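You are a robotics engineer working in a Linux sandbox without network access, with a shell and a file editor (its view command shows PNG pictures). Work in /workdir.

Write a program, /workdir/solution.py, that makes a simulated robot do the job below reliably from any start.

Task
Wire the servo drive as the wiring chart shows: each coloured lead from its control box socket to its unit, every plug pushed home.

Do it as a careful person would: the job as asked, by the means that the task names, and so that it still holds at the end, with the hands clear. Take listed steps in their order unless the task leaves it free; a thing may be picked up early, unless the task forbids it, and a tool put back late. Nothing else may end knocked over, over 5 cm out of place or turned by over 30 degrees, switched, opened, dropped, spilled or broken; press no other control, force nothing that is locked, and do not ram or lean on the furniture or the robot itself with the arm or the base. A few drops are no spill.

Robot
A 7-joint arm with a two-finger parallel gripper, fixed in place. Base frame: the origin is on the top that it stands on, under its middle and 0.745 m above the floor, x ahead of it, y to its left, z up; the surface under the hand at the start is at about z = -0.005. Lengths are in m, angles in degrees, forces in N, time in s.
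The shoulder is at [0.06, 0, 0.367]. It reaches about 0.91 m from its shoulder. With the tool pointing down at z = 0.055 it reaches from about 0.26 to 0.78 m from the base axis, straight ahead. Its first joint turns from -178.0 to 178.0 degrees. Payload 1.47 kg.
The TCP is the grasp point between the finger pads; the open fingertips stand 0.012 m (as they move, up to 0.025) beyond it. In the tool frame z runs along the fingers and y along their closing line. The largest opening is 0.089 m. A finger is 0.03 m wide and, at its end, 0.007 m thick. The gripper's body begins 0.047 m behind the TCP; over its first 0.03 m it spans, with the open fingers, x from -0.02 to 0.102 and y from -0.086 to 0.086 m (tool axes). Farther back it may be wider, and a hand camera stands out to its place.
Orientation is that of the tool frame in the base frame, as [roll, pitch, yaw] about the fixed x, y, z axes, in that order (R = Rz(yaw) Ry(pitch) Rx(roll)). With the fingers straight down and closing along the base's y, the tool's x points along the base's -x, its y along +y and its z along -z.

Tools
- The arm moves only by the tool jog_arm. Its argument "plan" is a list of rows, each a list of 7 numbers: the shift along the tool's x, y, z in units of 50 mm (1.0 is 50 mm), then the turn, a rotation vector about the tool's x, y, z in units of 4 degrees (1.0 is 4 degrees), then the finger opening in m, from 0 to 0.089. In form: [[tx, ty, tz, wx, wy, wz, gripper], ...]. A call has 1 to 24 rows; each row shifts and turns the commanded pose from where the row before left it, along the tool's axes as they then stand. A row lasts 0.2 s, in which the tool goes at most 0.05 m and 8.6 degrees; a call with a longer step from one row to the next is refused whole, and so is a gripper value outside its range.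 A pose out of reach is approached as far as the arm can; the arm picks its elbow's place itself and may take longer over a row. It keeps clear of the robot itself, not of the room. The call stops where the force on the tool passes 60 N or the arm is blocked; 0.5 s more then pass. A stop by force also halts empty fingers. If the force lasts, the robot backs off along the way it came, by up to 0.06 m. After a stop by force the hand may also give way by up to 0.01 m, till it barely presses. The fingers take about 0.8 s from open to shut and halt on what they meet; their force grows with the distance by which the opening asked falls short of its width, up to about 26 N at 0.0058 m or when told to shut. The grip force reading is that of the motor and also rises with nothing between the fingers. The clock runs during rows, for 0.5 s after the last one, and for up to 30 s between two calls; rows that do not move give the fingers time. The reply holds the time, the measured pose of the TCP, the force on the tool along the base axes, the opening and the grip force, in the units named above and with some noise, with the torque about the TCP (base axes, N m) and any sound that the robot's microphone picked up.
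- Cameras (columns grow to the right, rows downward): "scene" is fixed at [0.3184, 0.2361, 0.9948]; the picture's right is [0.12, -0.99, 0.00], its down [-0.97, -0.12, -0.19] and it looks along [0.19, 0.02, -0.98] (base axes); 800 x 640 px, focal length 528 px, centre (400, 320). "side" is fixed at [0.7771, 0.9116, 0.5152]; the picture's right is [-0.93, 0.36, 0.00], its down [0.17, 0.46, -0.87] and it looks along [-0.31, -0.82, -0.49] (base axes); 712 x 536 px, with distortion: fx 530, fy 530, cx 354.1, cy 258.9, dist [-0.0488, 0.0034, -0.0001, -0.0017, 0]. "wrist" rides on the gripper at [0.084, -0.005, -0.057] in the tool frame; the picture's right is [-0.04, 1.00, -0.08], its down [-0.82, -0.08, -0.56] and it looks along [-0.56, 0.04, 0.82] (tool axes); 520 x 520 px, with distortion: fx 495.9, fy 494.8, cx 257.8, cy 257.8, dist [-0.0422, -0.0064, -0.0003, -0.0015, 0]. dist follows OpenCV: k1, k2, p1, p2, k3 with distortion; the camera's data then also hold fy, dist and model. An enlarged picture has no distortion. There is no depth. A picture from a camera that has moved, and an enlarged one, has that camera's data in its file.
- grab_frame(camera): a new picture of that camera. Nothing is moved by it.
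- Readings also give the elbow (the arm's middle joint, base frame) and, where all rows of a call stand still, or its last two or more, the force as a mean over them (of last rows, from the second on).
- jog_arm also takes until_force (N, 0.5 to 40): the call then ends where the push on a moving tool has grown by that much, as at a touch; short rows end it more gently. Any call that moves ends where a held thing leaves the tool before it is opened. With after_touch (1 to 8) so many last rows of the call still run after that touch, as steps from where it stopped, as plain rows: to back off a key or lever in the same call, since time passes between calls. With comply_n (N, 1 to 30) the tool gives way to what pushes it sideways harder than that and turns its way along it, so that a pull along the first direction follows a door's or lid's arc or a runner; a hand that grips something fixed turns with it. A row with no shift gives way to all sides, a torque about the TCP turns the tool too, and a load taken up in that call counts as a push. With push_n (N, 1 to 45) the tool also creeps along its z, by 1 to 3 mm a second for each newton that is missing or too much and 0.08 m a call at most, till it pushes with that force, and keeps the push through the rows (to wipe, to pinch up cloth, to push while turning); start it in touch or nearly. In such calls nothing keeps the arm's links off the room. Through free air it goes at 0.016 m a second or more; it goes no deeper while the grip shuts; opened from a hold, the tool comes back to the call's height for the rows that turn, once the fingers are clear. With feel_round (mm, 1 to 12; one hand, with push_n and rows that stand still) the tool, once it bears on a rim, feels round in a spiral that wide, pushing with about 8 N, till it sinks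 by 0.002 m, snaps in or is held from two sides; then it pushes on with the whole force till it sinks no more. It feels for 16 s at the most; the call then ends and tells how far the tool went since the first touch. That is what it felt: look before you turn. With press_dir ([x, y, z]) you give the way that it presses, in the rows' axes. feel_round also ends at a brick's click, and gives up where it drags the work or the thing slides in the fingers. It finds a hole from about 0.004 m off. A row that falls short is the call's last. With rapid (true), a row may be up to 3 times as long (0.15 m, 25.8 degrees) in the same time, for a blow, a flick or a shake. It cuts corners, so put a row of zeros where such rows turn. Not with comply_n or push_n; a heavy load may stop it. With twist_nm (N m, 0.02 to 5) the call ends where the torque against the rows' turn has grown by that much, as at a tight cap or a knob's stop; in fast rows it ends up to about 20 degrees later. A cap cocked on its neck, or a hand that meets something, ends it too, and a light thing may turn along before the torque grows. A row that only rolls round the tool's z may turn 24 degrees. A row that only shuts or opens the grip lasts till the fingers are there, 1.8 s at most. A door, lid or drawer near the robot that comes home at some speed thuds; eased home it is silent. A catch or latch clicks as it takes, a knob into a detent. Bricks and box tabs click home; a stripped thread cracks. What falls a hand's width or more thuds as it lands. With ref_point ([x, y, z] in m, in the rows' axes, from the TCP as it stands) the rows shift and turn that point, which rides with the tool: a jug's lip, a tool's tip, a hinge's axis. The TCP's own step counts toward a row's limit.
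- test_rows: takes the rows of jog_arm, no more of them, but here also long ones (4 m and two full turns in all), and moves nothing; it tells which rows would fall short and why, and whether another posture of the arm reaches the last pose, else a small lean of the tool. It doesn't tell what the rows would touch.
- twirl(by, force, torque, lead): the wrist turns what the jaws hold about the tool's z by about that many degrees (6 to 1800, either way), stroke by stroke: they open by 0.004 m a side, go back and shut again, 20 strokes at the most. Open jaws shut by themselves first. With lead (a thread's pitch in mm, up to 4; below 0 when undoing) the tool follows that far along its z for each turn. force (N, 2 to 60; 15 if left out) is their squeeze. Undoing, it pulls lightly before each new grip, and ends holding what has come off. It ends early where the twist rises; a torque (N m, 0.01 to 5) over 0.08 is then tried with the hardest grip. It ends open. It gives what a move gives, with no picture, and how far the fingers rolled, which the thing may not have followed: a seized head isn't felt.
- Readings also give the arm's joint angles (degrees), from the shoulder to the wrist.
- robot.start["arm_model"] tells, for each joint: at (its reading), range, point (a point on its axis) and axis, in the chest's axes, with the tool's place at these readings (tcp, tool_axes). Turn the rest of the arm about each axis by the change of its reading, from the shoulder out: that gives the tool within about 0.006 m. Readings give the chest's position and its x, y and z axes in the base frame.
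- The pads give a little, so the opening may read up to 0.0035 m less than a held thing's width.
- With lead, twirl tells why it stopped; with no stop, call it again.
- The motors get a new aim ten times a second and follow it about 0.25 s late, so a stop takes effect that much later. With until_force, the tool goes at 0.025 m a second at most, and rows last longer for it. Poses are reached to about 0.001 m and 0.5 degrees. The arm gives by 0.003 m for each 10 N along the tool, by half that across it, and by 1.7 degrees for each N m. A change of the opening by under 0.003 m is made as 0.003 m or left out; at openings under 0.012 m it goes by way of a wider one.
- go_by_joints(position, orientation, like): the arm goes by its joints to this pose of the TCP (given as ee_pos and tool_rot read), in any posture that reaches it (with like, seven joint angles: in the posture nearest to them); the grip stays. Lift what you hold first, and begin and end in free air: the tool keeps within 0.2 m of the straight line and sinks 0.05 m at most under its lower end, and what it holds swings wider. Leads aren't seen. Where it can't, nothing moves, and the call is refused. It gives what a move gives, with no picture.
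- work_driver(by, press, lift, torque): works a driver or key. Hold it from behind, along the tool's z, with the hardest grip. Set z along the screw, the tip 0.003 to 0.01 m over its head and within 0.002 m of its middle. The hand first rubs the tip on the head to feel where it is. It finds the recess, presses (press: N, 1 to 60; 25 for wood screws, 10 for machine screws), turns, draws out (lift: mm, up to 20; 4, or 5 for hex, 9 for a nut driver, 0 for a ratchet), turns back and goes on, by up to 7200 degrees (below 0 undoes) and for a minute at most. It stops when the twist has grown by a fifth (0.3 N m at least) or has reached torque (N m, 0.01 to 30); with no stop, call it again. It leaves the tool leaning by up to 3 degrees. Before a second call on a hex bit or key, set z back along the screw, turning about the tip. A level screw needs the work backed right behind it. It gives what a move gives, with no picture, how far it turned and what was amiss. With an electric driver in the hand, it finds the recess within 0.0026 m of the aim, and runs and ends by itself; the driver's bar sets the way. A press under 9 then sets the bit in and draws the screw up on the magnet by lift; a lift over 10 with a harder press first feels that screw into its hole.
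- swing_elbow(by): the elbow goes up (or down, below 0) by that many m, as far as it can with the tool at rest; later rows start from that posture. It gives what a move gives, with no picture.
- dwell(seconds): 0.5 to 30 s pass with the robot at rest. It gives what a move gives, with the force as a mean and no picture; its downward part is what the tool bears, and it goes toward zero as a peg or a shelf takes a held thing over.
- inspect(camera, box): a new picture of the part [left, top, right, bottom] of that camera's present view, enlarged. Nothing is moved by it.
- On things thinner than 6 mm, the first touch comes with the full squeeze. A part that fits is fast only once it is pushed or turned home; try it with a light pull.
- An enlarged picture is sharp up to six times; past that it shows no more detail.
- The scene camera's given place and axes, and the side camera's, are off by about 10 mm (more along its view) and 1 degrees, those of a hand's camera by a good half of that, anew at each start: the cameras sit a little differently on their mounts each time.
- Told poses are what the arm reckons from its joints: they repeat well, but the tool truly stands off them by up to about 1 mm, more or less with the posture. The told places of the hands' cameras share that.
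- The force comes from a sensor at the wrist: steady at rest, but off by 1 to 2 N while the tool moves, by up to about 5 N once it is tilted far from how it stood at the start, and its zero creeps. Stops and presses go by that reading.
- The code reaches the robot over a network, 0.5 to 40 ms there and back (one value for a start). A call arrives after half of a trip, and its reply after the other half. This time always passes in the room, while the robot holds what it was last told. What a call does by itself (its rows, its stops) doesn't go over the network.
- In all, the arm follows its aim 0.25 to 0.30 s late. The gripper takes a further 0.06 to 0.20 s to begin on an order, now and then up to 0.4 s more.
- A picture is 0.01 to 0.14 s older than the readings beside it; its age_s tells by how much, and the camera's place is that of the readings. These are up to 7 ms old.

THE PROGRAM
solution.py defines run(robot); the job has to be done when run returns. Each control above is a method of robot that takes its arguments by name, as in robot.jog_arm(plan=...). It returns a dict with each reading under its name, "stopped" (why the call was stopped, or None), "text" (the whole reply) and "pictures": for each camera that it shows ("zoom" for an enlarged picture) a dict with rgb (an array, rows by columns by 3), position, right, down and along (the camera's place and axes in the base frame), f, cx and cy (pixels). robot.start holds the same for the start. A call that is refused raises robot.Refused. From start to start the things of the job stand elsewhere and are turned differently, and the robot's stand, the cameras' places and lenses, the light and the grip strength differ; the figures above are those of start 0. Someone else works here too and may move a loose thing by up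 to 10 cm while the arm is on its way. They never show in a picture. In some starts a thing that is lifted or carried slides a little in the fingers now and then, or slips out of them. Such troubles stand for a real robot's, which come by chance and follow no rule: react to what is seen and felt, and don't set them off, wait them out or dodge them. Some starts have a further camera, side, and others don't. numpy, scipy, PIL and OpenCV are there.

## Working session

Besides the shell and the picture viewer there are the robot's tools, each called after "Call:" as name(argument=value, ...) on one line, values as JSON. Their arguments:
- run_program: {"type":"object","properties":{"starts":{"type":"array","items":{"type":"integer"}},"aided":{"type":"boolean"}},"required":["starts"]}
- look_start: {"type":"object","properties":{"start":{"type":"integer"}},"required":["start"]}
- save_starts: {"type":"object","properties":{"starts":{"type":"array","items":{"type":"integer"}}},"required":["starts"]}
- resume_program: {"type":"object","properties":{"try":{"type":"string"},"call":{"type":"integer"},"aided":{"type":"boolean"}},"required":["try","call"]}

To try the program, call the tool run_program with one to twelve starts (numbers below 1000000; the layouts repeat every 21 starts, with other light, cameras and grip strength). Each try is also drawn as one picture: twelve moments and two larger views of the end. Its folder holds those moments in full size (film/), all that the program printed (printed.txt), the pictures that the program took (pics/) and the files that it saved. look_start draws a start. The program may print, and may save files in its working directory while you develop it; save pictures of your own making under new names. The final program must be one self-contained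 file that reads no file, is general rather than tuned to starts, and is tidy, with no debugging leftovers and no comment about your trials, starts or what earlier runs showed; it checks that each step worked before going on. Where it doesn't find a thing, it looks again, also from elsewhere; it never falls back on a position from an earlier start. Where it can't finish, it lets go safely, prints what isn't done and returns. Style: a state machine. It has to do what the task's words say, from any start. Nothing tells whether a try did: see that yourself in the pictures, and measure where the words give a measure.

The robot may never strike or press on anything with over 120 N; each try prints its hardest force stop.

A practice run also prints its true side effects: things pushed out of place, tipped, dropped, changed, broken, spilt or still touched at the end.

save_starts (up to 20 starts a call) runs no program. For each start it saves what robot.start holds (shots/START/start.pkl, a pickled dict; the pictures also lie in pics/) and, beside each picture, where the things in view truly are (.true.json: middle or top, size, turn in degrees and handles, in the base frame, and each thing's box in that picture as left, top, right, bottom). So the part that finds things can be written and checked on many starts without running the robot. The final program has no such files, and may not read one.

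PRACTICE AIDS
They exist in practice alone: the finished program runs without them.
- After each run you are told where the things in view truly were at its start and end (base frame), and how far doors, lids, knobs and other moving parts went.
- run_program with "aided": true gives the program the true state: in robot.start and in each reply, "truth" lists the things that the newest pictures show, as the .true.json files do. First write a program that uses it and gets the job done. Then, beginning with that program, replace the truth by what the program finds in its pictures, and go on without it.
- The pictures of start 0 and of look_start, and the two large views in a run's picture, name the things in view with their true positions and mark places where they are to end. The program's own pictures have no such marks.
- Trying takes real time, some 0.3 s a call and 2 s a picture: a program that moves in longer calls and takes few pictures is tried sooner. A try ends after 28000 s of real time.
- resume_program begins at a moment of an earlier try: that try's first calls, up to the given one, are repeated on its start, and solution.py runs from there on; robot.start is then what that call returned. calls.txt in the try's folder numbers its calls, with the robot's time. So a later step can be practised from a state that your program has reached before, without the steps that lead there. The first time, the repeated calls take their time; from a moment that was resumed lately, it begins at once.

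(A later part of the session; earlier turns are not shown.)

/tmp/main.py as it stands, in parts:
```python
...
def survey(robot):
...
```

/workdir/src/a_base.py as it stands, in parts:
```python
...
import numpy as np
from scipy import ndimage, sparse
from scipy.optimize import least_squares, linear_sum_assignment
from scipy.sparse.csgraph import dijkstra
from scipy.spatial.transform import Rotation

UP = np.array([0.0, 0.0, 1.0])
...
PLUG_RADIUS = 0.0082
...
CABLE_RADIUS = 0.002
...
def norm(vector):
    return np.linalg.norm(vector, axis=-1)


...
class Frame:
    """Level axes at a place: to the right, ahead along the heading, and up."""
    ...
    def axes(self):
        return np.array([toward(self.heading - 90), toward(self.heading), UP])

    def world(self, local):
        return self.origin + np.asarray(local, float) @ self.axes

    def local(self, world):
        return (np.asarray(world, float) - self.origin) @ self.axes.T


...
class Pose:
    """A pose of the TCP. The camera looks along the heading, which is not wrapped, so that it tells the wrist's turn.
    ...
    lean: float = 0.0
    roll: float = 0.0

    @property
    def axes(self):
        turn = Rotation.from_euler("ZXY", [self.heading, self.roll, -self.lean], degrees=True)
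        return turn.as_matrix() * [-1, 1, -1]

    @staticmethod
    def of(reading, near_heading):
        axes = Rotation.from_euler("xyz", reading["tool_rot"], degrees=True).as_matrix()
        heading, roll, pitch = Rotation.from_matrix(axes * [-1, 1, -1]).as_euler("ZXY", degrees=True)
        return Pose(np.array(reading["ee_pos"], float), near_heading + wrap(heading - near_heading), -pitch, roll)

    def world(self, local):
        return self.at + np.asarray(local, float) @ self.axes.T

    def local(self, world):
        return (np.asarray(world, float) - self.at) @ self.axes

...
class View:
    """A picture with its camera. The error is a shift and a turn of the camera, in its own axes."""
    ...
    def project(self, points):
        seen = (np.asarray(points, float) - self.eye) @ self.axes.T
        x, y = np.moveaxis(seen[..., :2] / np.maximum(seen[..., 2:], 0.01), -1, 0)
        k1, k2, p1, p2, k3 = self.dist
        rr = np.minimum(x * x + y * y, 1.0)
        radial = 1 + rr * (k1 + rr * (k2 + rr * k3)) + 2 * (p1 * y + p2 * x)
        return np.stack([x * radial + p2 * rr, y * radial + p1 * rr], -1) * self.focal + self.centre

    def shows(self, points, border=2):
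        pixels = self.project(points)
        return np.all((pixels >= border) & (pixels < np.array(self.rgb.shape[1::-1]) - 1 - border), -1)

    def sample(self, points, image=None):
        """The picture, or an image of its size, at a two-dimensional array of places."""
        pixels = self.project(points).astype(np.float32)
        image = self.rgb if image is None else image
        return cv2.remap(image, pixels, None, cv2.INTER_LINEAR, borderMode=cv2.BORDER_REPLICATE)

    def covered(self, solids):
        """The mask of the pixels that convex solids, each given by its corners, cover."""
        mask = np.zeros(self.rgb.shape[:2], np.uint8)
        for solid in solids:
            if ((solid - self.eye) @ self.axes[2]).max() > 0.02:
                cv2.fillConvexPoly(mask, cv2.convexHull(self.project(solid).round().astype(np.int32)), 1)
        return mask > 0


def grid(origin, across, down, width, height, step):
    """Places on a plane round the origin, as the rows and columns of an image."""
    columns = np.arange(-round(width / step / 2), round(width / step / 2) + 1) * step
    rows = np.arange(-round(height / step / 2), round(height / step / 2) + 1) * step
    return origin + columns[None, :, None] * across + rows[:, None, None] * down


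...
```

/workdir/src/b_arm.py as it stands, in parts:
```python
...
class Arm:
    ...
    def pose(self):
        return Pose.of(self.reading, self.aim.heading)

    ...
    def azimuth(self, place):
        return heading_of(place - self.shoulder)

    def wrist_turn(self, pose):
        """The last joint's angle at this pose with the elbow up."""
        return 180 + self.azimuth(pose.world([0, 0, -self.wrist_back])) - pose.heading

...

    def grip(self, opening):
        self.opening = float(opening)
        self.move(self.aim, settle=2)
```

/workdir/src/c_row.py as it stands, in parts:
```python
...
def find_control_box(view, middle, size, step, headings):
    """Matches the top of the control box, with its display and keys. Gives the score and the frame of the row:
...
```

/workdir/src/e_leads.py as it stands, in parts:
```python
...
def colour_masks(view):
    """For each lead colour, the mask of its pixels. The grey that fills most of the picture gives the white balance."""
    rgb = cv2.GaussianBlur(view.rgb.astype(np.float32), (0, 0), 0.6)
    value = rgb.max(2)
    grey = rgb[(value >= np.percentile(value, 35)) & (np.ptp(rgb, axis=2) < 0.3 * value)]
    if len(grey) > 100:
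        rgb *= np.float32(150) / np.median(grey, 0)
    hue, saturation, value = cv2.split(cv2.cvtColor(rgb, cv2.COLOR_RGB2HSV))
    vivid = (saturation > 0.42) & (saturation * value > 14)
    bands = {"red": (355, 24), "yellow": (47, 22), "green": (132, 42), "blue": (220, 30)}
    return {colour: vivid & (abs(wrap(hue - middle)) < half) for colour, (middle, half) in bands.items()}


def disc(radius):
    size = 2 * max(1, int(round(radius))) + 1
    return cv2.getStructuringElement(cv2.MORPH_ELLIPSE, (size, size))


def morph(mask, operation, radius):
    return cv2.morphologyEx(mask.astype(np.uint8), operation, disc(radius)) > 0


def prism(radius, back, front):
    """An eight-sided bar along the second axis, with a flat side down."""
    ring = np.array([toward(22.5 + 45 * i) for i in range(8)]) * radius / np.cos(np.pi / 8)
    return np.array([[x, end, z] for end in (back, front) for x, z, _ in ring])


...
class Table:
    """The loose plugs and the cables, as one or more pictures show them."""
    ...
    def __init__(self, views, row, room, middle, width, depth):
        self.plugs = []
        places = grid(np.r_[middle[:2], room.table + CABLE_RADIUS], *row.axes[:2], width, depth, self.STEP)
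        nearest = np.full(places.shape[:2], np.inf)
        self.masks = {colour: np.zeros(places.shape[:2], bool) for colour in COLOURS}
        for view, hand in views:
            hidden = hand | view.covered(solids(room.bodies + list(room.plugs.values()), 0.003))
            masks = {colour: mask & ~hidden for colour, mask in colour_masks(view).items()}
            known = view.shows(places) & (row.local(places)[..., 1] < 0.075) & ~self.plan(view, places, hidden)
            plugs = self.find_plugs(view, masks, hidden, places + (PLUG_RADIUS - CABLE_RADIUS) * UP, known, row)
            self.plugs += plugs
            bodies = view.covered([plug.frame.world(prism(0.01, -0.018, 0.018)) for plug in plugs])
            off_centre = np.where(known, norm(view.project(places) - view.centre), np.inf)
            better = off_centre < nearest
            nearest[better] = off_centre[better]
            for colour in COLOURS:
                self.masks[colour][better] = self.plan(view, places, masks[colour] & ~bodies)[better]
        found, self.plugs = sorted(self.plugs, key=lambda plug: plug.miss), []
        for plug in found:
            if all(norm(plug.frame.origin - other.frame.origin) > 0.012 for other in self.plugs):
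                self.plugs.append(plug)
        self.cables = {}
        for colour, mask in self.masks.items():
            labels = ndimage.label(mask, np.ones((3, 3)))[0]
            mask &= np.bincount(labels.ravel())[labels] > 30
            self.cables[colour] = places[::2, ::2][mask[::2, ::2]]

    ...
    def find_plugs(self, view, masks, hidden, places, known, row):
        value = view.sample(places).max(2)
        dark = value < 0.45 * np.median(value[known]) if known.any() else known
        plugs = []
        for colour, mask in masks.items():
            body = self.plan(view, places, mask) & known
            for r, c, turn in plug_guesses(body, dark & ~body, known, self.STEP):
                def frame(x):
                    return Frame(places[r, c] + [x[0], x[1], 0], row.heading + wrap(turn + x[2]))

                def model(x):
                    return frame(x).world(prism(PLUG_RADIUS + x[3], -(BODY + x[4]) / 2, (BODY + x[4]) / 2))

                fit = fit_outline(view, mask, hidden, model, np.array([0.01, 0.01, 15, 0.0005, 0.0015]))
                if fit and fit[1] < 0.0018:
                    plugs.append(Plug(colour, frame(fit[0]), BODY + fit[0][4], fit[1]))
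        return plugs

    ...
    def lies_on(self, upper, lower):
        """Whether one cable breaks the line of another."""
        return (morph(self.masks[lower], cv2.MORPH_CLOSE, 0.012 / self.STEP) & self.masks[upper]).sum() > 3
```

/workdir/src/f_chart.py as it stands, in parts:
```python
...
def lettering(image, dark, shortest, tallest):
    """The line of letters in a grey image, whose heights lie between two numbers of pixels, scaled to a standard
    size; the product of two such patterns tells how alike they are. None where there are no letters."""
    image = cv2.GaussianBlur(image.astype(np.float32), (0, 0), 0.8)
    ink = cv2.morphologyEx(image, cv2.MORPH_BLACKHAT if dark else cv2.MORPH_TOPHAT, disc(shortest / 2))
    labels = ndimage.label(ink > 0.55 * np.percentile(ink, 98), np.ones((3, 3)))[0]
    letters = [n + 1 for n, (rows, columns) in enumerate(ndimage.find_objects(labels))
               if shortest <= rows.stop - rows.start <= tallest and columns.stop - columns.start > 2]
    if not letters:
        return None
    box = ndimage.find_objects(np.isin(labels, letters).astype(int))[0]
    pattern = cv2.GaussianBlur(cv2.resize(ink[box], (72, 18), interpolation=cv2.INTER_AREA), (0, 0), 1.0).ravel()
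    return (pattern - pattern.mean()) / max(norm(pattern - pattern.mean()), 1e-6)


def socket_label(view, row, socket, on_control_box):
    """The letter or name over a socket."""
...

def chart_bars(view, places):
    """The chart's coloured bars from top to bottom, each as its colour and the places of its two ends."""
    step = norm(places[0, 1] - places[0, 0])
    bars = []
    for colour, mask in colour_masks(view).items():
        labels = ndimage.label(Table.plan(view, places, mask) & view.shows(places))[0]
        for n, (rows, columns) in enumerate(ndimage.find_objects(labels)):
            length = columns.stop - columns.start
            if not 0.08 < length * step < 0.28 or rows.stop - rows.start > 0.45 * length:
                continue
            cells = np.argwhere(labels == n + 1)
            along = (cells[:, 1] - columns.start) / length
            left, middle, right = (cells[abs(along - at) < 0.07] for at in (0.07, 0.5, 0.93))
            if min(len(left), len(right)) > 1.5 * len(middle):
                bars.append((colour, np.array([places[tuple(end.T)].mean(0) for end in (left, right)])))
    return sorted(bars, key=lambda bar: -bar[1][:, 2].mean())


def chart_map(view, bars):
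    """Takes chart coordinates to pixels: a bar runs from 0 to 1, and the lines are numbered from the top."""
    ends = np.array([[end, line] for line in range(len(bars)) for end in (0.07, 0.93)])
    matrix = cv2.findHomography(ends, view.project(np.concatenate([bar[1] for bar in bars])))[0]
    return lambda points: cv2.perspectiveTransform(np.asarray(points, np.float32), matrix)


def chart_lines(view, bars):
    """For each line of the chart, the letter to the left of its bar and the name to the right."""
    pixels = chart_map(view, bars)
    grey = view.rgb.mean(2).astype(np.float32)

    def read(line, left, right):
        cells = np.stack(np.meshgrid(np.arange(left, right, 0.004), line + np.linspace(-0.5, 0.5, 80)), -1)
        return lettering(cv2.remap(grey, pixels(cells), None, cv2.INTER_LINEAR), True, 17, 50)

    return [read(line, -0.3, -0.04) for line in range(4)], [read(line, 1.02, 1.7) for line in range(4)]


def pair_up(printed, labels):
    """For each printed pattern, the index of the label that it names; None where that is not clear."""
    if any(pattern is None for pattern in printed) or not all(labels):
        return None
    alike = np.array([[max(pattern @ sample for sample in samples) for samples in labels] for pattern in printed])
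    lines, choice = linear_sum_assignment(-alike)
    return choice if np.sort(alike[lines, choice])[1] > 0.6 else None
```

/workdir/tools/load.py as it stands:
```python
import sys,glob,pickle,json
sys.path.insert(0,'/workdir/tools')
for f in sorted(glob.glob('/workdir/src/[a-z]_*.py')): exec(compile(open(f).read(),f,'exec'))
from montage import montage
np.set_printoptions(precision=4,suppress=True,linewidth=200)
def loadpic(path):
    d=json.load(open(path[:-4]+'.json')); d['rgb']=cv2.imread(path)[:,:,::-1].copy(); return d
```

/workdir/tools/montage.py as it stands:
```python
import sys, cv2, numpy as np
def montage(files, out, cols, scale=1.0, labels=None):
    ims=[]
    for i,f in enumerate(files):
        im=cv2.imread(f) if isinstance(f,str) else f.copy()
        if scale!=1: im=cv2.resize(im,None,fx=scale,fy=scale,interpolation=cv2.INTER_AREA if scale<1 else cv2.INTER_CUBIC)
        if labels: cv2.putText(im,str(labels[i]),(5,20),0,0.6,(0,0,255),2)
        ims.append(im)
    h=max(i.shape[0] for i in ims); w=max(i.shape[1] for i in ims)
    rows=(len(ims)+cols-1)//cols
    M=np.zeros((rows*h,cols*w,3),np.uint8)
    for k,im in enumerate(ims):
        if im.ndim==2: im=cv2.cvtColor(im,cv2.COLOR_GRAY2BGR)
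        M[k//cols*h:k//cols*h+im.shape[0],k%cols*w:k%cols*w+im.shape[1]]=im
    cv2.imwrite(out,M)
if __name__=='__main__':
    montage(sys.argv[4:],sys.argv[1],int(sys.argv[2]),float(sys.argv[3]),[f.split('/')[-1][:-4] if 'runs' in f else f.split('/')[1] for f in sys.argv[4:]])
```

View /workdir/view/a.png

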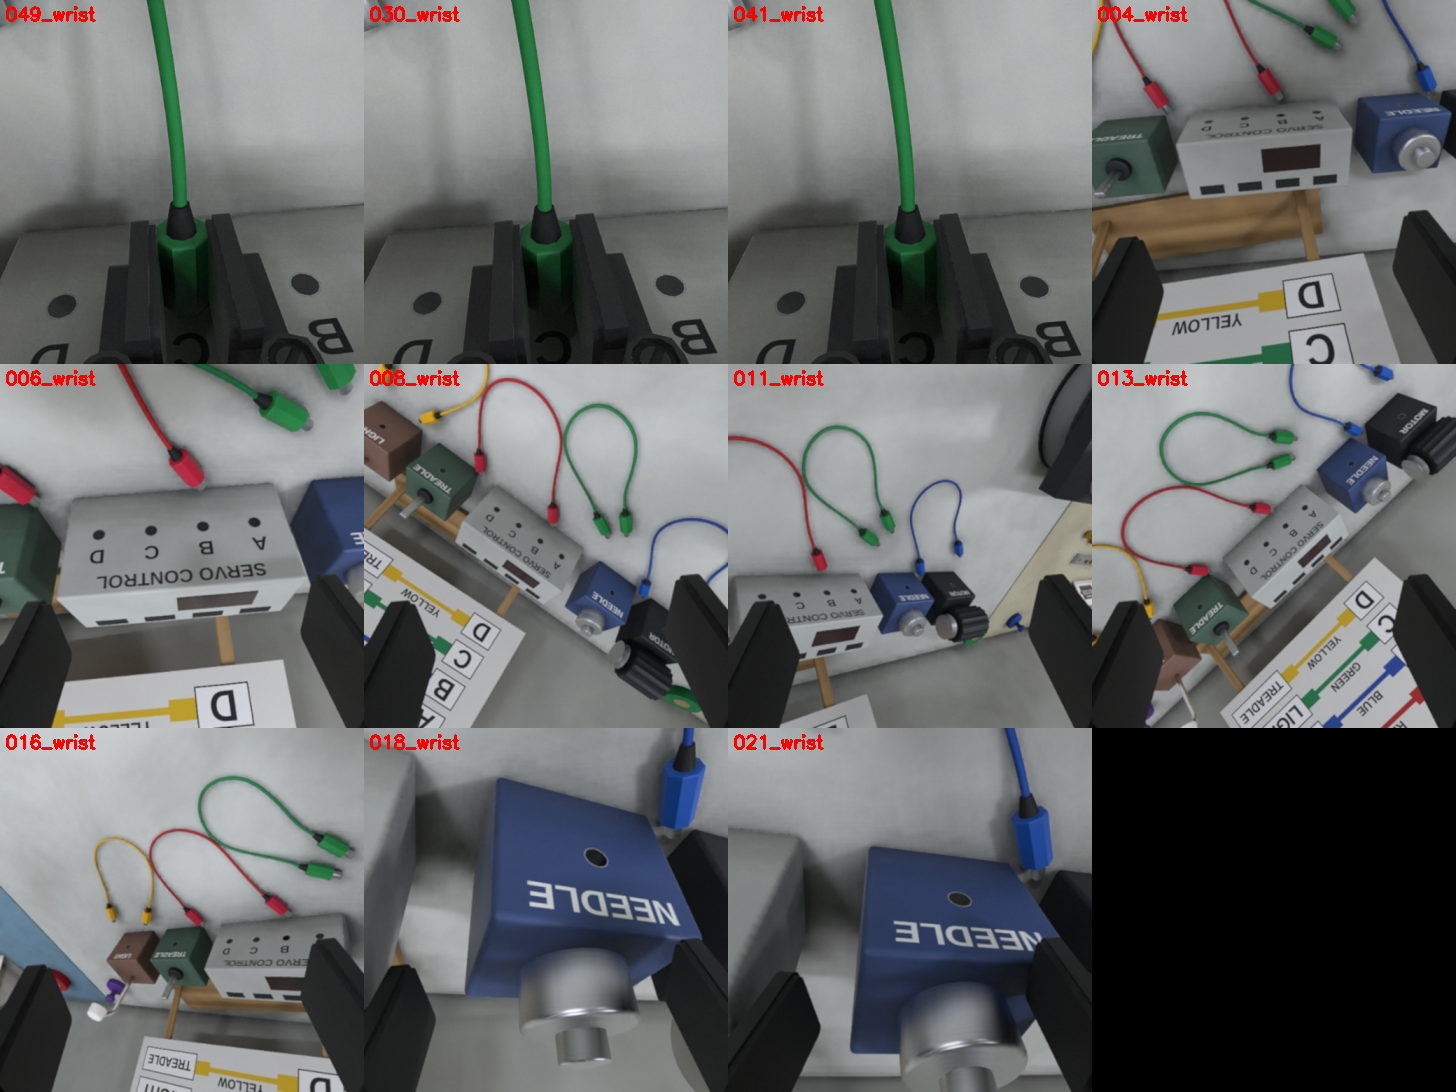

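```bash
cd /workdir && cat > /tmp/d.py <<'E'
exec(open('tools/load.py').read())
rows={}
for s in range(40):
    st=pickle.load(open(f'shots/{s}/start.pkl','rb'))
    v=View(st['pictures']['scene'])
    mid=v.eye+v.axes[2]*(0.083-v.eye[2])/v.axes[2][2]
    sc,row=find_control_box(v,mid,1.2,0.004,range(0,360,4))
    rows[s]=(row.origin,row.heading)
    T={}
    for f in glob.glob(f'shots/{s}/pics/*.true.json'):
        for t in json.load(open(f))['things']: T[t['name']]=t
    print(s,round(sc,2),'base',row.local([0.06,0,0])[:2].round(2),'tcp',row.local(st['ee_pos']).round(2),[(n,row.local(t['centre'])[:2].round(2).tolist(),t['size'][2]) for n,t in T.items() if not any(k in n for k in('plug','lead','chart'))])
pickle.dump(rows,open('/tmp/rows.pkl','wb'))
E
python /tmp/d.py
cat > /tmp/g.py <<'E'
exec(open('tools/load.py').read())
ims=[]
for s in (1,10,33,0):
    d=glob.glob(f'runs/01[01]_start{s}/survey.pkl')[0]
    o=pickle.load(open(d,'rb'))
    v=[View(p,o['err']) for t,p,_ in o['views'] if t=='table'][1]
    rgb = cv2.GaussianBlur(v.rgb.astype(np.float32), (0, 0), 0.6)
    value = rgb.max(2)
    grey = rgb[(value >= np.percentile(value, 35)) & (np.ptp(rgb, axis=2) < 0.3 * value)]
    rgb *= np.float32(150) / np.median(grey, 0)
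    h,sa,va=cv2.split(cv2.cvtColor(rgb, cv2.COLOR_RGB2HSV))
    ims+=[v.rgb[:,:,::-1].copy(),cv2.applyColorMap((np.clip(np.floor(sa*10)/6,0,1)*255).astype(np.uint8),cv2.COLORMAP_JET)]
montage(ims,'view/a.png',4,0.8)
E
python /tmp/g.py
```

```text
0 0.83 base [ 0.42 -0.35] tcp [0.29 0.03 0.3 ] [('pattern weight', [0.55, 0.18], 0.045)]
1 0.89 base [-0.43 -0.33] tcp [-0.03 -0.5   0.33] []
2 0.83 base [-0.43 -0.3 ] tcp [-0.03 -0.4   0.33] []
3 0.82 base [-0.43 -0.33] tcp [-0.23 -0.06  0.31] []
4 0.81 base [ 0.36 -0.33] tcp [-0.   -0.33  0.3 ] []
5 0.82 base [-0.44 -0.35] tcp [ 0.06 -0.24  0.38] []
6 0.88 base [-0.42 -0.31] tcp [-0.29 -0.    0.39] []
7 0.96 base [-0.41 -0.38] tcp [-0.12 -0.01  0.33] []
8 0.88 base [ 0.44 -0.35] tcp [ 0.02 -0.33  0.38] []
9 0.64 base [-0.42 -0.26] tcp [-0.04 -0.09  0.3 ] []
10 0.82 base [-0.41 -0.33] tcp [-0.2   0.09  0.31] [('binding reel', [-0.42, 0.23], 0.026)]
11 0.81 base [ 0.41 -0.39] tcp [ 0.16 -0.07  0.3 ] []
12 0.83 base [ 0.43 -0.43] tcp [ 0.03 -0.37  0.31] []
13 0.9 base [-0.4  -0.35] tcp [ 0.06 -0.21  0.35] []
14 0.85 base [ 0.45 -0.33] tcp [0.33 0.06 0.28] [('pattern weight', [0.51, 0.18], 0.047)]
15 0.86 base [-0.42 -0.35] tcp [-0.2   0.02  0.36] []
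16 0.76 base [-0.36 -0.37] tcp [ 0.03 -0.43  0.34] []
17 0.85 base [-0.46 -0.32] tcp [-0.02 -0.53  0.33] []
18 0.87 base [-0.37 -0.33] tcp [ 0.01 -0.16  0.33] []
19 0.82 base [-0.46 -0.32] tcp [-0.06 -0.11  0.34] []
20 0.86 base [-0.44 -0.37] tcp [-0.11 -0.03  0.28] []
21 0.82 base [ 0.43 -0.35] tcp [ 0.1  -0.12  0.3 ] []
22 0.8 base [-0.44 -0.31] tcp [-0.2  -0.04  0.38] []
23 0.85 base [-0.42 -0.34] tcp [-0.12 -0.05  0.37] []
24 0.9 base [-0.43 -0.35] tcp [-0.09 -0.22  0.37] []
25 0.81 base [ 0.34 -0.33] tcp [-0.06 -0.32  0.29] []
26 0.84 base [-0.44 -0.36] tcp [ 0.05 -0.3   0.31] []
27 0.82 base [-0.49 -0.28] tcp [-0.17  0.07  0.32] []
28 0.89 base [-0.39 -0.34] tcp [ 0.11 -0.44  0.34] []
29 0.87 base [ 0.4  -0.35] tcp [ 0.09 -0.1   0.34] []
30 0.82 base [-0.42 -0.28] tcp [ 0.   -0.37  0.3 ] []
31 0.81 base [-0.41 -0.35] tcp [-0.09  0.02  0.33] []
32 0.87 base [ 0.42 -0.36] tcp [ 0.23 -0.13  0.39] []
33 0.84 base [ 0.43 -0.41] tcp [ 0.09 -0.21  0.33] []
34 0.87 base [-0.41 -0.36] tcp [-0.09 -0.16  0.36] []
35 0.86 base [ 0.46 -0.33] tcp [ 0.01 -0.51  0.29] []
36 0.85 base [-0.48 -0.33] tcp [-0.22 -0.    0.38] []
37 0.83 base [-0.38 -0.4 ] tcp [-0.   -0.26  0.3 ] []
38 0.78 base [-0.5 -0.3] tcp [-0.19 -0.17  0.35] []
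39 0.87 base [-0.37 -0.38] tcp [-0.2  -0.01  0.38] []
```

View /workdir/view/a.png

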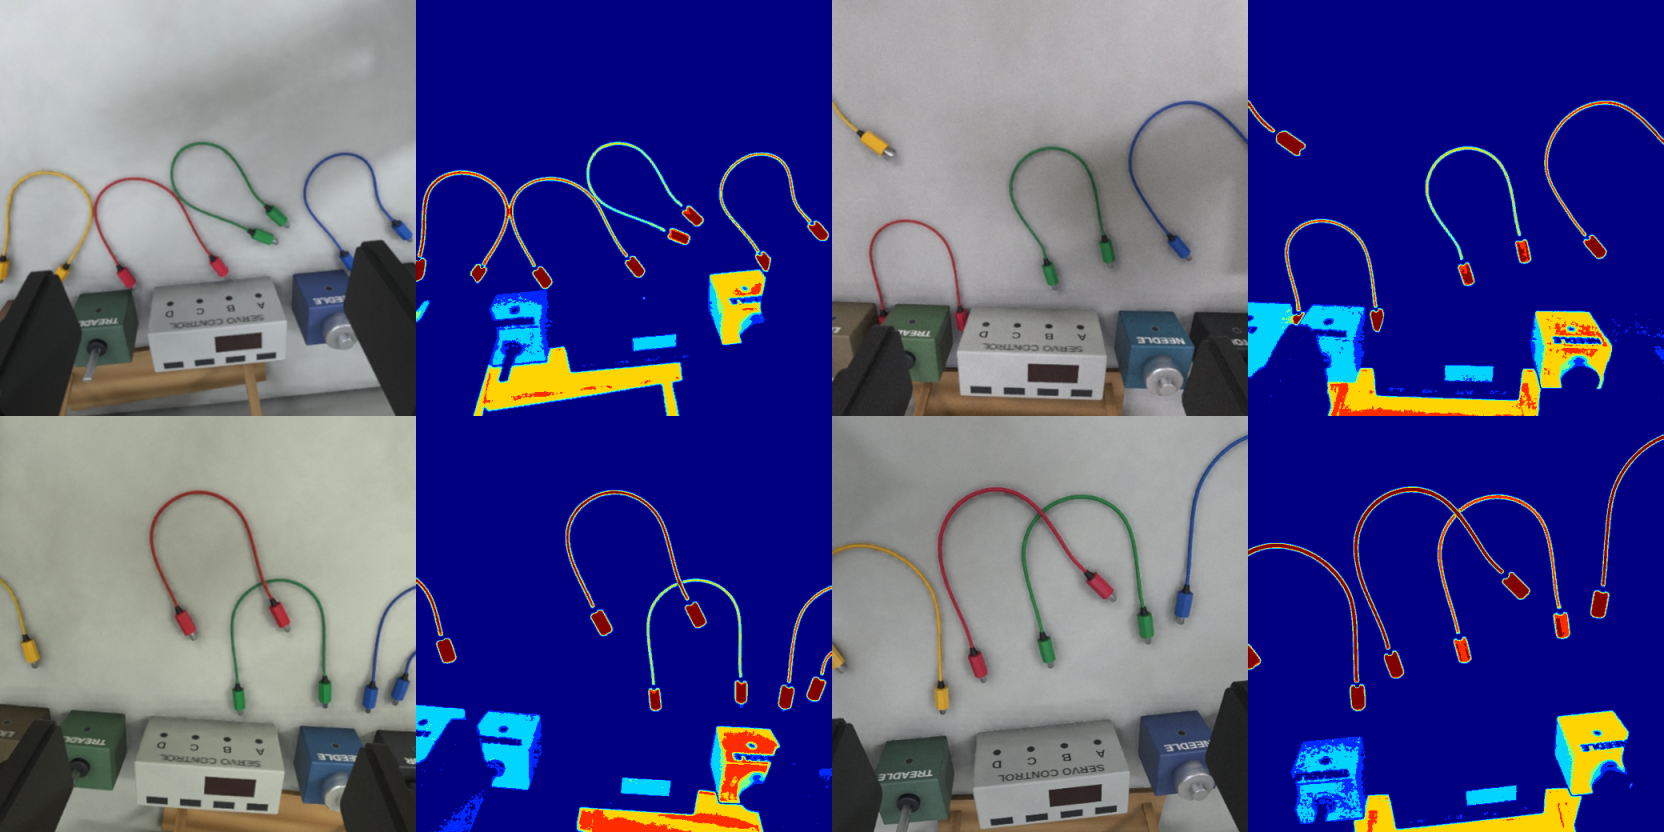

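```bash
cd /workdir && python - <<'E'
import re
p='src/e_leads.py';s=open(p).read()
s=s.replace("vivid = (saturation > 0.42) & (saturation * value > 14)","vivid = (saturation > np.maximum(0.2, 0.5 * cv2.dilate(saturation, disc(4)))) & (saturation * value > 14)")
s=s.replace('''            labels = ndimage.label(mask, np.ones((3, 3)))[0]
            mask &= np.bincount(labels.ravel())[labels] > 30
''','''            labels = patches(mask)
            mask &= np.bincount(labels.ravel())[labels] > 30
''')
s=s.replace('''    @staticmethod
    def plan(view, places, mask):
        return view.sample(places, mask.astype(np.float32)) > 0.5
''','''    def slender(self, mask):
        """A plan view without the patches that are too broad to be leads."""
        labels = patches(mask)
        broad = cv2.distanceTransform(mask.astype(np.uint8), cv2.DIST_L2, 3) * self.STEP > 0.022
        return mask & ~np.isin(labels, np.unique(labels[broad]))
''')
s=s.replace("~self.plan(view, places, hidden)","~view.marks(places, hidden)")
s=s.replace("self.plan(view, places, masks[colour] & ~bodies)[better]","self.slender(view.marks(places, masks[colour] & ~bodies))[better]")
s=s.replace("body = self.plan(view, places, mask) & known","body = self.slender(view.marks(places, mask) & known)")
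s=s.replace('''        return (morph(self.masks[lower], cv2.MORPH_CLOSE, 0.012 / self.STEP) & self.masks[upper]).sum() > 3
''','''        mask = self.masks[lower]
        bridges = morph(mask, cv2.MORPH_DILATE, 6) & morph(self.masks[upper], cv2.MORPH_DILATE, 3)
        return len(np.unique(patches(mask | bridges)[mask])) < patches(mask).max()

    def trace(self, plug):
        """Points along a plug's cable, from its tail on."""
        line, direction = [plug.tail - (PLUG_RADIUS - CABLE_RADIUS) * UP], -plug.frame.axes[1]
        while len(line) < 36:
            offsets = self.cables[plug.colour] - line[-1]
            distance = norm(offsets)
            ahead = (distance > 0.008) & (distance < 0.04) & (offsets @ direction > 0.8 * distance)
            if not ahead.any():
                break
            step = offsets[ahead & (distance < distance[ahead].min() + 0.004)].mean(0)
            line.append(line[-1] + step)
            direction = step / norm(step)
        return np.array(line)
''')
s=s.replace('''def prism(''','''def patches(mask):
    return ndimage.label(mask, np.ones((3, 3)))[0]


def prism(''')
open(p,'w').write(s)
p='src/f_chart.py';s=open(p).read()
s=s.replace("ndimage.label(Table.plan(view, places, mask) & view.shows(places))[0]","patches(view.marks(places, mask) & view.shows(places))")
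s=s.replace("ndimage.label(ink > 0.55 * np.percentile(ink, 98), np.ones((3, 3)))[0]","patches(ink > 0.55 * np.percentile(ink, 98))")
open(p,'w').write(s)
p='src/a_base.py';s=open(p).read()
s=s.replace('''    def covered(self''','''    def marks(self, points, mask):
        return self.sample(points, mask.astype(np.float32)) > 0.5

    def covered(self''')
s=s.replace("from scipy import ndimage, sparse","from scipy import ndimage").replace("from scipy.sparse.csgraph import dijkstra\n","")
open(p,'w').write(s)
p='src/b_arm.py';s=open(p).read()
s=s.replace('''    def grip(self''','''    def swing_to(self, pose):
        """Goes to a pose by the joints and ends with the elbow up and the arm untwisted."""
        like = [self.azimuth(pose.at), 0, 0, 120, 0, 60, self.wrist_turn(pose)]
        orientation = Rotation.from_matrix(pose.axes).as_euler("xyz", degrees=True)
        self.reading = self.robot.go_by_joints(position=pose.at.tolist(), orientation=orientation.tolist(), like=like)
        self.aim = Pose.of(self.reading, 180 + like[0] - self.reading["joint angles"][6])

    def grip(self''')
open(p,'w').write(s)
E
python /tmp/t.py; python - <<'E'
import pickle,glob
for f in glob.glob('/workdir/runs/00[678]*/printed.txt'): print(f); print(open(f).read()[-1500:])
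E
```

```text
010_start0 8 [1.5 1.8 1.9 0.3] [('red', 'green')] 2.2
    close [ 0.3  1.3  0.1  0.2 25.3 49. ] [0.4 0.4 0.2 0.  0.5 0. ]
    rbgy [0 1 2 3] [0 1 3 2] ['0.99/0.72', '0.94/0.17']
011_start1 8 [2.  3.8 2.1 0.5] [] 2.2
    close [-0.4 -1.1 -0.5  0.3 26.7 51. ] [0.4 0.3 0.5 0.1 0.4 0. ]
    rbgy [0 1 2 3] [0 1 3 2] ['0.99/0.75', '0.15/0.21']
011_start10 8 [2.1 1.8 1.9 0.7] [] 2.5
    close [ 0.1 -0.3 -0.3  0.1 28.2 52. ] [0.6 0.5 0.3 0.  0.6 0. ]
    rbgy [0 1 2 3] [0 1 3 2] ['0.99/0.75', '0.15/0.20']
011_start13 8 [4.1 2.9 2.3 0.2] [('blue', 'green')] 2.3
    close [-0.3  0.6 -0.9  0.1 25.7 51. ] [0.3 0.4 0.3 0.  0.3 0. ]
    rbgy [0 1 2 3] [0 1 3 2] ['0.98/0.76', '0.91/0.20']
011_start15 8 [4.3 1.6 2.7 0.5] [('yellow', 'red'), ('blue', 'green')] 2.0
    close [-0.3  0.6  0.5  0.2 26.2 49. ] [0.4 1.6 0.5 0.1 3.  0. ]
    rbgy [0 1 2 3] [0 1 3 2] ['0.99/0.71', '0.93/0.18']
011_start18 8 [1.6 1.8 1.5 0.5] [('green', 'red')] 2.0
    close [ 0.4  0.3 -0.5  0.2 26.3 50. ] [0.4 0.4 0.9 0.1 0.5 0. ]
    rbgy [0 1 2 3] [0 1 3 2] ['0.99/0.72', '0.94/0.16']
011_start20 8 [ 3.4  2.5 13.5  0.6] [] 2.2
    close [ 0.3 -0.3 -1.7  0.3 29.1 52. ] [0.5 1.3 3.7 0.1 1.9 0. ]
    rbgy [0 1 2 3] [0 1 3 2] ['0.98/0.73', '0.90/0.17']
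011_start3 8 [3.  1.  1.2 0.3] [('red', 'green'), ('yellow', 'red'), ('yellow', 'green')] 2.1
    close [ 0.9 -0.6  0.8  0.2 25.7 52. ] [0.3 0.4 0.6 0.  0.4 0. ]
    rbgy [0 1 2 3] [0 1 3 2] ['0.99/0.73', '0.94/0.18']
011_start33 8 [2.2 2.5 1.1 0.3] [('red', 'green')] 2.1
    close [-0.1 -0.4 -0.3  0.2 26.7 51. ] [0.4 0.2 0.5 0.  0.4 0. ]
    rbgy [0 1 2 3] [0 1 3 2] ['0.98/0.75', '0.92/0.20']
011_start38 8 [1.5 2.8 3.1 0.5] [('green', 'red')] 2.1
    close [-0.8  1.3  0.3  0.2 25.4 49. ] [0.3 0.4 0.3 0.  0.5 0. ]
    rbgy [0 1 2 3] None ['0.98/0.75', '-0.11/0.17']
011_start8 7 [2.  1.5 1.9 0.4] [('red', 'green')] 2.0
    close [ 0.4 -0.6  0.1  0.2 26.5 51. ] [0.5 0.5 0.4 0.1 0.3 0. ]
    rbgy [0 1 2 3] [0 1 3 2] ['0.99/0.73', '0.94/0.17']
/workdir/runs/008_start0/printed.txt
0, 141.3] ["stopped in row 9: the force on the tool changed by as much as was asked; the commanded pose now lies on the row's line, as far along as the tool got"]
feel 40.1 [24.6  1.9  4. ] [-0.9  0.2 -0.5] [-178.1, -2.3, 141.6] ['mean force: [-6.74, 4.23, 0.76]', 'the tool went since the first touch: [0.0103, -0.0062, 0.0039]', 'heard: snap', 'stopped in row 3: it sank and bears again, or is held from two sides; the commanded pose is now the measured one']
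{'name': 'green plug', 'centre': [0.568, 0.094, 0.038], 'size': [0.016, 0.016, 0.049], 'yaw': -129.0, 'tilt': 88, 'foot_top_z': [0.029, 0.047]}
still 41.3 [24.6  1.9  4. ] [-0.7 -0.1  0.1] [-178.1, -2.3, 141.6] ['mean force: [-0.53, 0.42, 0.06]']
push 43.9 [24.6  2.   3.9] [-26.5 -10.2  14.8] [-177.8, -2.3, 141.7] ['mean force: [-23.95, 7.83, 12.9]']
comply 45.6 [24.6  2.   3.7] [-27.  -10.1  14.4] [-177.6, -2.2, 141.9] ['mean force: [-27.72, 8.87, 15.09]']
pull 46.4 [24.6  2.2  3.8] [-23.7  -7.3  13.2] [-177.5, -2.2, 141.7] []
pull 47.2 [24.6  2.2  3.7] [-20.8  -6.8  11.8] [-177.5, -2.2, 141.7] []
pull 47.9 [24.6  2.2  3.7] [-18.6  -6.1  10.7] [-177.5, -2.2, 141.7] []
pull 48.7 [24.7  2.2  3.7] [-16.6  -6.2  11. ] [-177.5, -2.2, 141.7] []
pull 49.5 [24.6  2.2  3.7] [-13.8  -4.7   9.2] [-177.5, -2.2, 141.6] []
pull 50.2 [24.6  2.2  3.7] [-11.5  -3.7   6.4] [-177.6, -2.2, 141.6] []
{'name': 'green plug', 'centre': [0.568, 0.094, 0.038], 'size': [0.016, 0.016, 0.049], 'yaw': -129.0, 'tilt': 88, 'foot_top_z': [0.029, 0.047]}

/workdir/runs/006_start0/printed.txt
["joints allow a turn about the tool's z of: [350.0, -80.0]"]
in 9 37.7 [0.5572, 0.1026, 0.0509] [-179.6, -1.2, 142.1] F [-30.6, 22.9, 3.8] T [0.44, 0.49, -0.02] g 0.0156 25.6 [-8.3, 38.4, 19.0, 116.8, -23.0, 29.5, -114.8] None ["joints allow a turn about the tool's z of: [350.0, -80.0]"]
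in 10 38.4 [0.5654, 0.0966, 0.0519] [179.6, 1.4, 141.7] F [-24.2, 21.5, -4.9] T [0.44, 0.35, 0.02] g 0.0156 25.7 [-7.0, 38.0, 17.0, 117.2, -25.0, 27.0, -112.9] None ["joints allow a turn about the tool's z of: [350.0, -80.0]"]
in 11 39.2 [0.5652, 0.0967, 0.0523] [-179.9, 0.4, 141.7] F [-21.2, 24.3, -11.7] T [-0.19, -0.21, 0.41] g 0.0156 26.0 [-7.6, 38.4, 17.7, 116.4, -24.1, 28.5, -113.8] None ["joints allow a turn about the tool's z of: [350.0, -80.0]"]
in 12 40.0 [0.565, 0.0967, 0.0527] [-179.8, -0.4, 141.7] F [-22.0, 27.1, -12.9] T [-0.26, -0.15, 0.36] g 0.0156 25.7 [-8.3, 38.6, 18.4, 115.9, -23.4, 29.4, -114.7] None ["joints allow a turn about the tool's z of: [350.0, -80.0]"]
in 13 40.7 [0.565, 0.0967, 0.0527] [-179.8, -0.3, 141.7] F [-20.5, 30.7, -17.8] T [-0.26, -0.06, 0.28] g 0.0156 25.9 [-8.3, 38.6, 18.4, 116.0, -23.4, 29.3, -114.7] None ["joints allow a turn about the tool's z of: [350.0, -80.0]"]
[{'name': 'green plug', 'centre': [0.564, 0.289, 0.003], 'size': [0.016, 0.016, 0.049], 'yaw': -105.0, 'tilt': 90, 'foot_top_z': [-0.005, 0.011]}, {'name': 'green plug', 'centre': [0.56, 0.1, 0.032], 'size': [0.016, 0.016, 0.049], 'yaw': -129.0, 'tilt': 105, 'foot_top_z': [0.018, 0.046]}]

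/workdir/runs/007_start0/printed.txt
9 0.0190 37.5 [0.5603, 0.1006, 0.0571] [-180.0, 0.1, 141.7] F [-4.7, 4.4, 2.0] T [0.13, 0.04, 0.03] g 0.0156 25.7 []
in 10 0.0194 38.2 [0.5606, 0.1003, 0.0572] [-179.9, 0.0, 141.7] F [-6.2, 5.2, 3.0] T [0.12, 0.06, 0.02] g 0.0156 25.9 []
in 11 0.0198 39.0 [0.561, 0.1001, 0.0572] [-179.9, 0.0, 141.8] F [-9.3, 6.2, 6.1] T [0.04, 0.1, -0.01] g 0.0156 25.7 []
in 12 0.0202 39.7 [0.5614, 0.1, 0.0572] [-179.9, -0.1, 141.8] F [-9.9, 7.2, 6.3] T [0.11, 0.09, 0.0] g 0.0156 25.4 []
in 13 0.0203 40.5 [0.5615, 0.1, 0.0573] [-179.8, -0.2, 141.8] F [-11.7, 7.0, 7.4] T [0.11, 0.16, -0.03] g 0.0156 25.7 []
in 14 0.0204 41.2 [0.5616, 0.0999, 0.0573] [-179.8, -0.4, 141.8] F [-13.6, 8.0, 8.5] T [0.1, 0.21, -0.06] g 0.0156 25.8 []
in 15 0.0235 42.0 [0.5639, 0.0978, 0.0576] [-179.8, -0.4, 141.8] F [-12.6, 7.4, 7.6] T [0.14, 0.22, -0.05] g 0.0156 26.1 ['heard: snap']
in 16 0.0240 42.8 [0.5643, 0.0976, 0.0577] [-179.8, -0.5, 141.8] F [-14.0, 8.1, 8.4] T [0.13, 0.26, -0.09] g 0.0156 26.2 []
in 17 0.0241 43.5 [0.5644, 0.0975, 0.0577] [-179.7, -0.7, 141.8] F [-15.9, 8.6, 9.4] T [0.21, 0.33, -0.12] g 0.0156 26.4 []
in 18 0.0241 44.3 [0.5644, 0.0975, 0.0578] [-179.6, -0.8, 141.9] F [-18.1, 9.7, 10.4] T [0.18, 0.33, -0.13] g 0.0156 25.7 []
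in 19 0.0241 45.1 [0.5645, 0.0977, 0.0576] [-179.5, -0.9, 141.9] F [-20.0, 10.5, 11.5] T [0.18, 0.37, -0.15] g 0.0156 25.5 []
{'name': 'green plug', 'centre': [0.568, 0.094, 0.037], 'size': [0.016, 0.016, 0.049], 'yaw': -129.0, 'tilt': 92, 'foot_top_z': [0.028, 0.046]}
```

```bash
cd /workdir && cat > /tmp/g.py <<'E'
exec(open('tools/load.py').read())
ims=[]
_l=lettering
def lettering(image,dark,shortest,tallest):
    im = cv2.GaussianBlur(image.astype(np.float32), (0, 0), 0.8)
    ink = cv2.morphologyEx(im, cv2.MORPH_BLACKHAT if dark else cv2.MORPH_TOPHAT, disc(shortest / 2))
    c=cv2.cvtColor(image.astype(np.uint8),cv2.COLOR_GRAY2BGR); c[ink > 0.55 * np.percentile(ink, 98),2]=255
    ims.append(c)
    return _l(image,dark,shortest,tallest)
for s in (1,10,38):
    d=glob.glob(f'runs/01[01]_start{s}/survey.pkl')[0]
    o=pickle.load(open(d,'rb'));row=Frame(*o['row']);S=o['sockets']
    v=[View(p,o['err']) for t,p,_ in o['views'] if t=='chart'][0]
    pl=grid(row.world([0,.16,.28]),row.axes[0],-UP,.8,.4,.001);bars=chart_bars(v,pl)
    le,wo=chart_lines(v,bars)
    fs=sorted(glob.glob(d[:-10]+'pics/*wrist.png'))[7:11]
    lab=[[x for f in fs if (x:=socket_label(View(loadpic(f),o['err']),row,S[n],n<4)) is not None] for n in range(4,8)]
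montage(ims,'view/a.png',8,0.8)
E
python /tmp/g.py; python - <<'E'
import pickle
for f in ['/workdir/runs/010_start0/log.pkl']:
    L=pickle.load(open(f,'rb')); print(set(k for l in L for k in l['reply']))
E
```

```text
{'grip_width', 'joint angles', "joints allow a turn about the tool's z of", 'truth', 'mean force', 'taken', 'stopped', 'torque', 'elbow', 'text', 'tool_rot', 'gripper_force', 'contact_force', 'chest axes', 'chest position', 'ee_pos', 't'}
```

View /workdir/view/a.png

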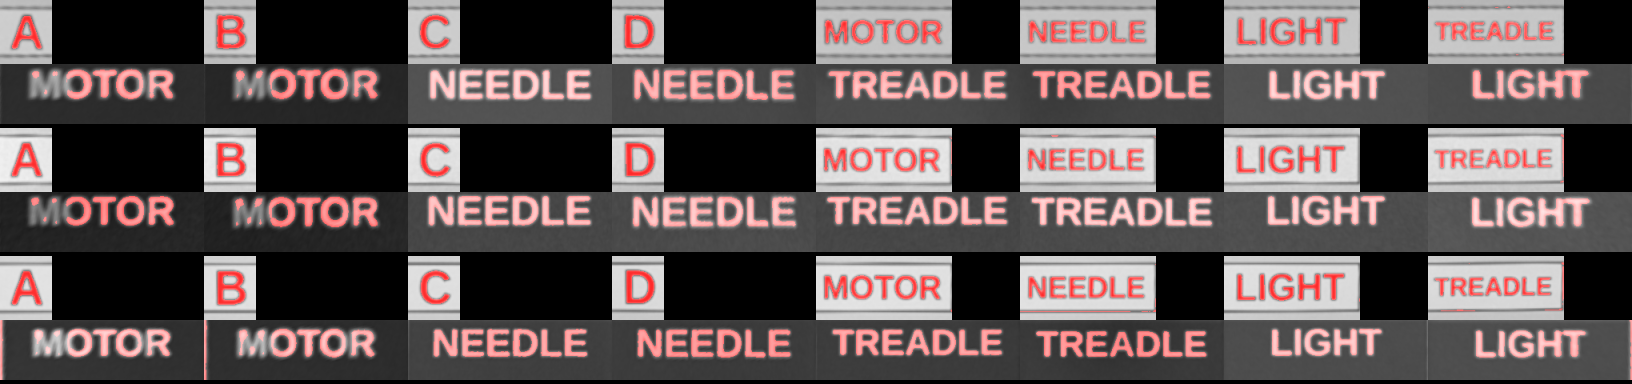

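```bash
cd /workdir && python - <<'E'
p='src/f_chart.py';s=open(p).read()
s=s.replace("image = cv2.GaussianBlur(image.astype(np.float32), (0, 0), 0.8)","image = cv2.GaussianBlur(np.log(image + 10.0).astype(np.float32), (0, 0), 0.8)")
s=s.replace("    labels = patches(ink > 0.55 * np.percentile(ink, 98))","    for rule in ((round(tallest), 1), (1, round(tallest))):\n        ink = cv2.morphologyEx(ink, cv2.MORPH_TOPHAT, np.ones(rule, np.uint8))\n    labels = patches(ink > 0.5 * np.percentile(ink, 98))")
open(p,'w').write(s)
E
python /tmp/t.py | grep rbgy
```

```text
    rbgy [0 1 2 3] [0 1 3 2] ['0.98/0.75', '0.87/0.24']
    rbgy [0 1 2 3] [0 1 3 2] ['0.98/0.74', '0.14/0.31']
    rbgy [0 1 2 3] [0 1 3 2] ['0.98/0.74', '0.16/0.29']
    rbgy [0 1 2 3] [0 1 3 2] ['0.98/0.74', '0.19/0.31']
    rbgy [0 1 2 3] [0 1 3 2] ['0.98/0.73', '0.71/0.29']
    rbgy [0 1 2 3] [0 1 3 2] ['0.98/0.74', '0.85/0.26']
    rbgy [0 1 2 3] [0 1 3 2] ['0.99/0.71', '0.80/0.28']
    rbgy [0 1 2 3] [0 1 3 2] ['0.99/0.71', '0.78/0.24']
    rbgy [0 1 2 3] [0 1 3 2] ['0.98/0.74', '0.81/0.23']
    rbgy [0 1 2 3] None ['0.97/0.74', '0.23/0.34']
    rbgy [0 1 2 3] [0 1 3 2] ['0.97/0.76', '0.82/0.19']
```

```bash
cd /workdir && python - <<'E'
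p='src/f_chart.py';s=open(p).read()
a=s.index('def lettering');b=s.index('def chart_bars')
s=s[:a]+'''def ink(grey, dark):
    """The thin dark, or light, strokes of a grey image."""
    image = cv2.GaussianBlur(np.log(grey + 10.0).astype(np.float32), (0, 0), 0.7)
    return cv2.morphologyEx(image, cv2.MORPH_BLACKHAT if dark else cv2.MORPH_TOPHAT, disc(5))


def socket_label(view, row, socket, on_control_box):
    """The letter or name over a socket; None where the picture does not show it."""
    places = grid(socket + 0.021 * UP, row.axes[0], -UP, 0.018 if on_control_box else 0.07, 0.02, 0.0005)
    return ink(view.sample(places).mean(2), on_control_box) if view.shows(places).all() else None


'''+s[b:]
a=s.index('def chart_lines')
s=s[:a]+'''def chart_lines(view, bars):
    """For each line of the chart, the letter to the left of its bar and the name to the right."""
    ends = np.array([[end, line] for line in range(len(bars)) for end in (0.07, 0.93)])
    to_pixels = cv2.findHomography(ends, view.project(np.concatenate([bar[1] for bar in bars])))[0]
    grey = view.rgb.mean(2).astype(np.float32)

    def read(line, left, right):
        cells = np.stack(np.meshgrid(np.arange(left, right, 0.006), line + np.linspace(-0.6, 0.6, 60)), -1)
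        pixels = cv2.perspectiveTransform(cells.astype(np.float32), to_pixels)
        return ink(cv2.remap(grey, pixels, None, cv2.INTER_LINEAR, borderMode=cv2.BORDER_REPLICATE), True)

    return [read(line, -0.36, 0.0) for line in range(4)], [read(line, 0.85, 1.85) for line in range(4)]


def likeness(printed, label):
    """How well the label, at the best of its sizes, matches a part of the printed image."""
    sizes = product(np.arange(0.45, 1.0, 0.015) * printed.shape[1], np.arange(0.35, 1.0, 0.07) * printed.shape[0])
    return max(cv2.matchTemplate(printed, cv2.resize(label, (int(width), int(height))), cv2.TM_CCOEFF_NORMED).max()
               for width, height in sizes)


def pair_up(printed, labels):
    """For each printed letter or name, the index of the socket that bears it; None where that is not clear."""
    alike = np.array([[max([likeness(line, label) for label in seen], default=0) for seen in labels]
                      for line in printed])
    lines, choice = linear_sum_assignment(-alike)
    return choice if np.sort(alike[lines, choice])[1] > 0.7 else None


'''
a=s.index('def chart_map');b=s.index('def chart_lines')
s=s[:a]+s[b:]
open(p,'w').write(s)
E
cat > /tmp/g.py <<'E'
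exec(open('tools/load.py').read())
import time
for d in sorted(glob.glob('runs/01[01]*/survey.pkl')):
    o=pickle.load(open(d,'rb'));row=Frame(*o['row']);S=o['sockets']
    v=[View(p,o['err']) for t,p,_ in o['views'] if t=='chart'][0]
    pl=grid(row.world([0,.16,.28]),row.axes[0],-UP,.8,.4,.001);bars=chart_bars(v,pl)
    le,wo=chart_lines(v,bars)
    fs=sorted(glob.glob(d[:-10]+'pics/*wrist.png'))[2:11]
    lab=[[x for f in (fs[:5] if n<4 else fs[5:]) if (x:=socket_label(View(loadpic(f),o['err']),row,S[n],n<4)) is not None] for n in range(8)]
    t0=time.time()
    al=lambda P,L:np.array([[max(likeness(p,s) for s in ss) for ss in L] for p in P])
    print(['%s %.2f/%.2f'%(a.argmax(1),np.sort(a,1)[:,3].min(),np.sort(a,1)[:,2].max()) for a in (al(le,lab[:4]),al(wo,lab[4:]))],round(time.time()-t0,1))
E
python /tmp/g.py
```

```text
['[0 1 2 3] 0.97/0.84', '[0 1 3 2] 0.88/0.78'] 13.5
['[0 1 2 3] 0.96/0.84', '[0 1 3 2] 0.79/0.78'] 14.0
['[0 1 2 3] 0.96/0.84', '[0 1 3 2] 0.79/0.79'] 13.8
['[0 1 2 3] 0.97/0.86', '[0 1 3 2] 0.85/0.73'] 13.8
['[0 1 2 3] 0.96/0.84', '[0 1 3 2] 0.83/0.76'] 13.7
['[0 1 2 3] 0.96/0.83', '[0 1 3 2] 0.86/0.76'] 13.7
['[0 1 2 3] 0.96/0.84', '[0 1 3 2] 0.84/0.79'] 14.0
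['[0 1 2 3] 0.96/0.83', '[0 1 3 2] 0.84/0.77'] 13.8
['[0 1 2 3] 0.96/0.84', '[0 1 3 2] 0.86/0.76'] 13.7
['[0 1 2 3] 0.94/0.84', '[0 1 3 2] 0.80/0.74'] 13.7
['[0 1 2 3] 0.96/0.84', '[0 1 3 2] 0.86/0.77'] 13.6
```

```bash
cd /workdir && python - <<'E'
p='src/f_chart.py';s=open(p).read()
a=s.index('def ink');b=s.index('def socket_label')
s=s[:a]+'''def ink(grey, dark):
    """The upright strokes, dark or light, of a grey image."""
    image = cv2.GaussianBlur(np.log(grey + 10.0).astype(np.float32), (0, 0), 1.2)
    return (image - ndimage.gaussian_filter1d(image, 6, 1)) * (-1 if dark else 1)


'''+s[b:]
s=s.replace("np.arange(0.45, 1.0, 0.015) * printed.shape[1], np.arange(0.35, 1.0, 0.07) * printed.shape[0]","np.arange(0.45, 1.0, 0.02) * printed.shape[1], np.arange(0.4, 0.95, 0.17) * printed.shape[0]")
s=s.replace("for label in seen]","for label in seen[-2:]]")
open(p,'w').write(s)
E
sed -i 's/for s in ss)/for s in ss[-2:])/' /tmp/g.py; python /tmp/g.py
```

```text
['[0 1 2 3] 0.97/0.87', '[0 1 3 2] 0.88/0.69'] 2.8
['[0 1 2 3] 0.98/0.87', '[0 1 3 2] 0.83/0.70'] 2.8
['[0 1 2 3] 0.98/0.87', '[0 1 3 2] 0.84/0.77'] 2.8
['[0 1 2 3] 0.97/0.88', '[0 1 3 2] 0.85/0.68'] 2.8
['[0 1 2 3] 0.98/0.86', '[0 1 3 2] 0.88/0.76'] 2.8
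['[0 1 2 3] 0.97/0.87', '[0 1 3 2] 0.88/0.72'] 2.7
['[0 1 2 3] 0.99/0.85', '[0 1 3 2] 0.88/0.74'] 2.8
['[0 1 2 3] 0.98/0.86', '[0 1 3 2] 0.89/0.75'] 2.8
['[0 1 2 3] 0.98/0.87', '[0 1 3 2] 0.84/0.73'] 2.8
['[0 1 2 3] 0.96/0.87', '[0 1 3 2] 0.85/0.70'] 2.7
['[0 1 2 3] 0.97/0.87', '[0 1 3 2] 0.88/0.69'] 2.8
```

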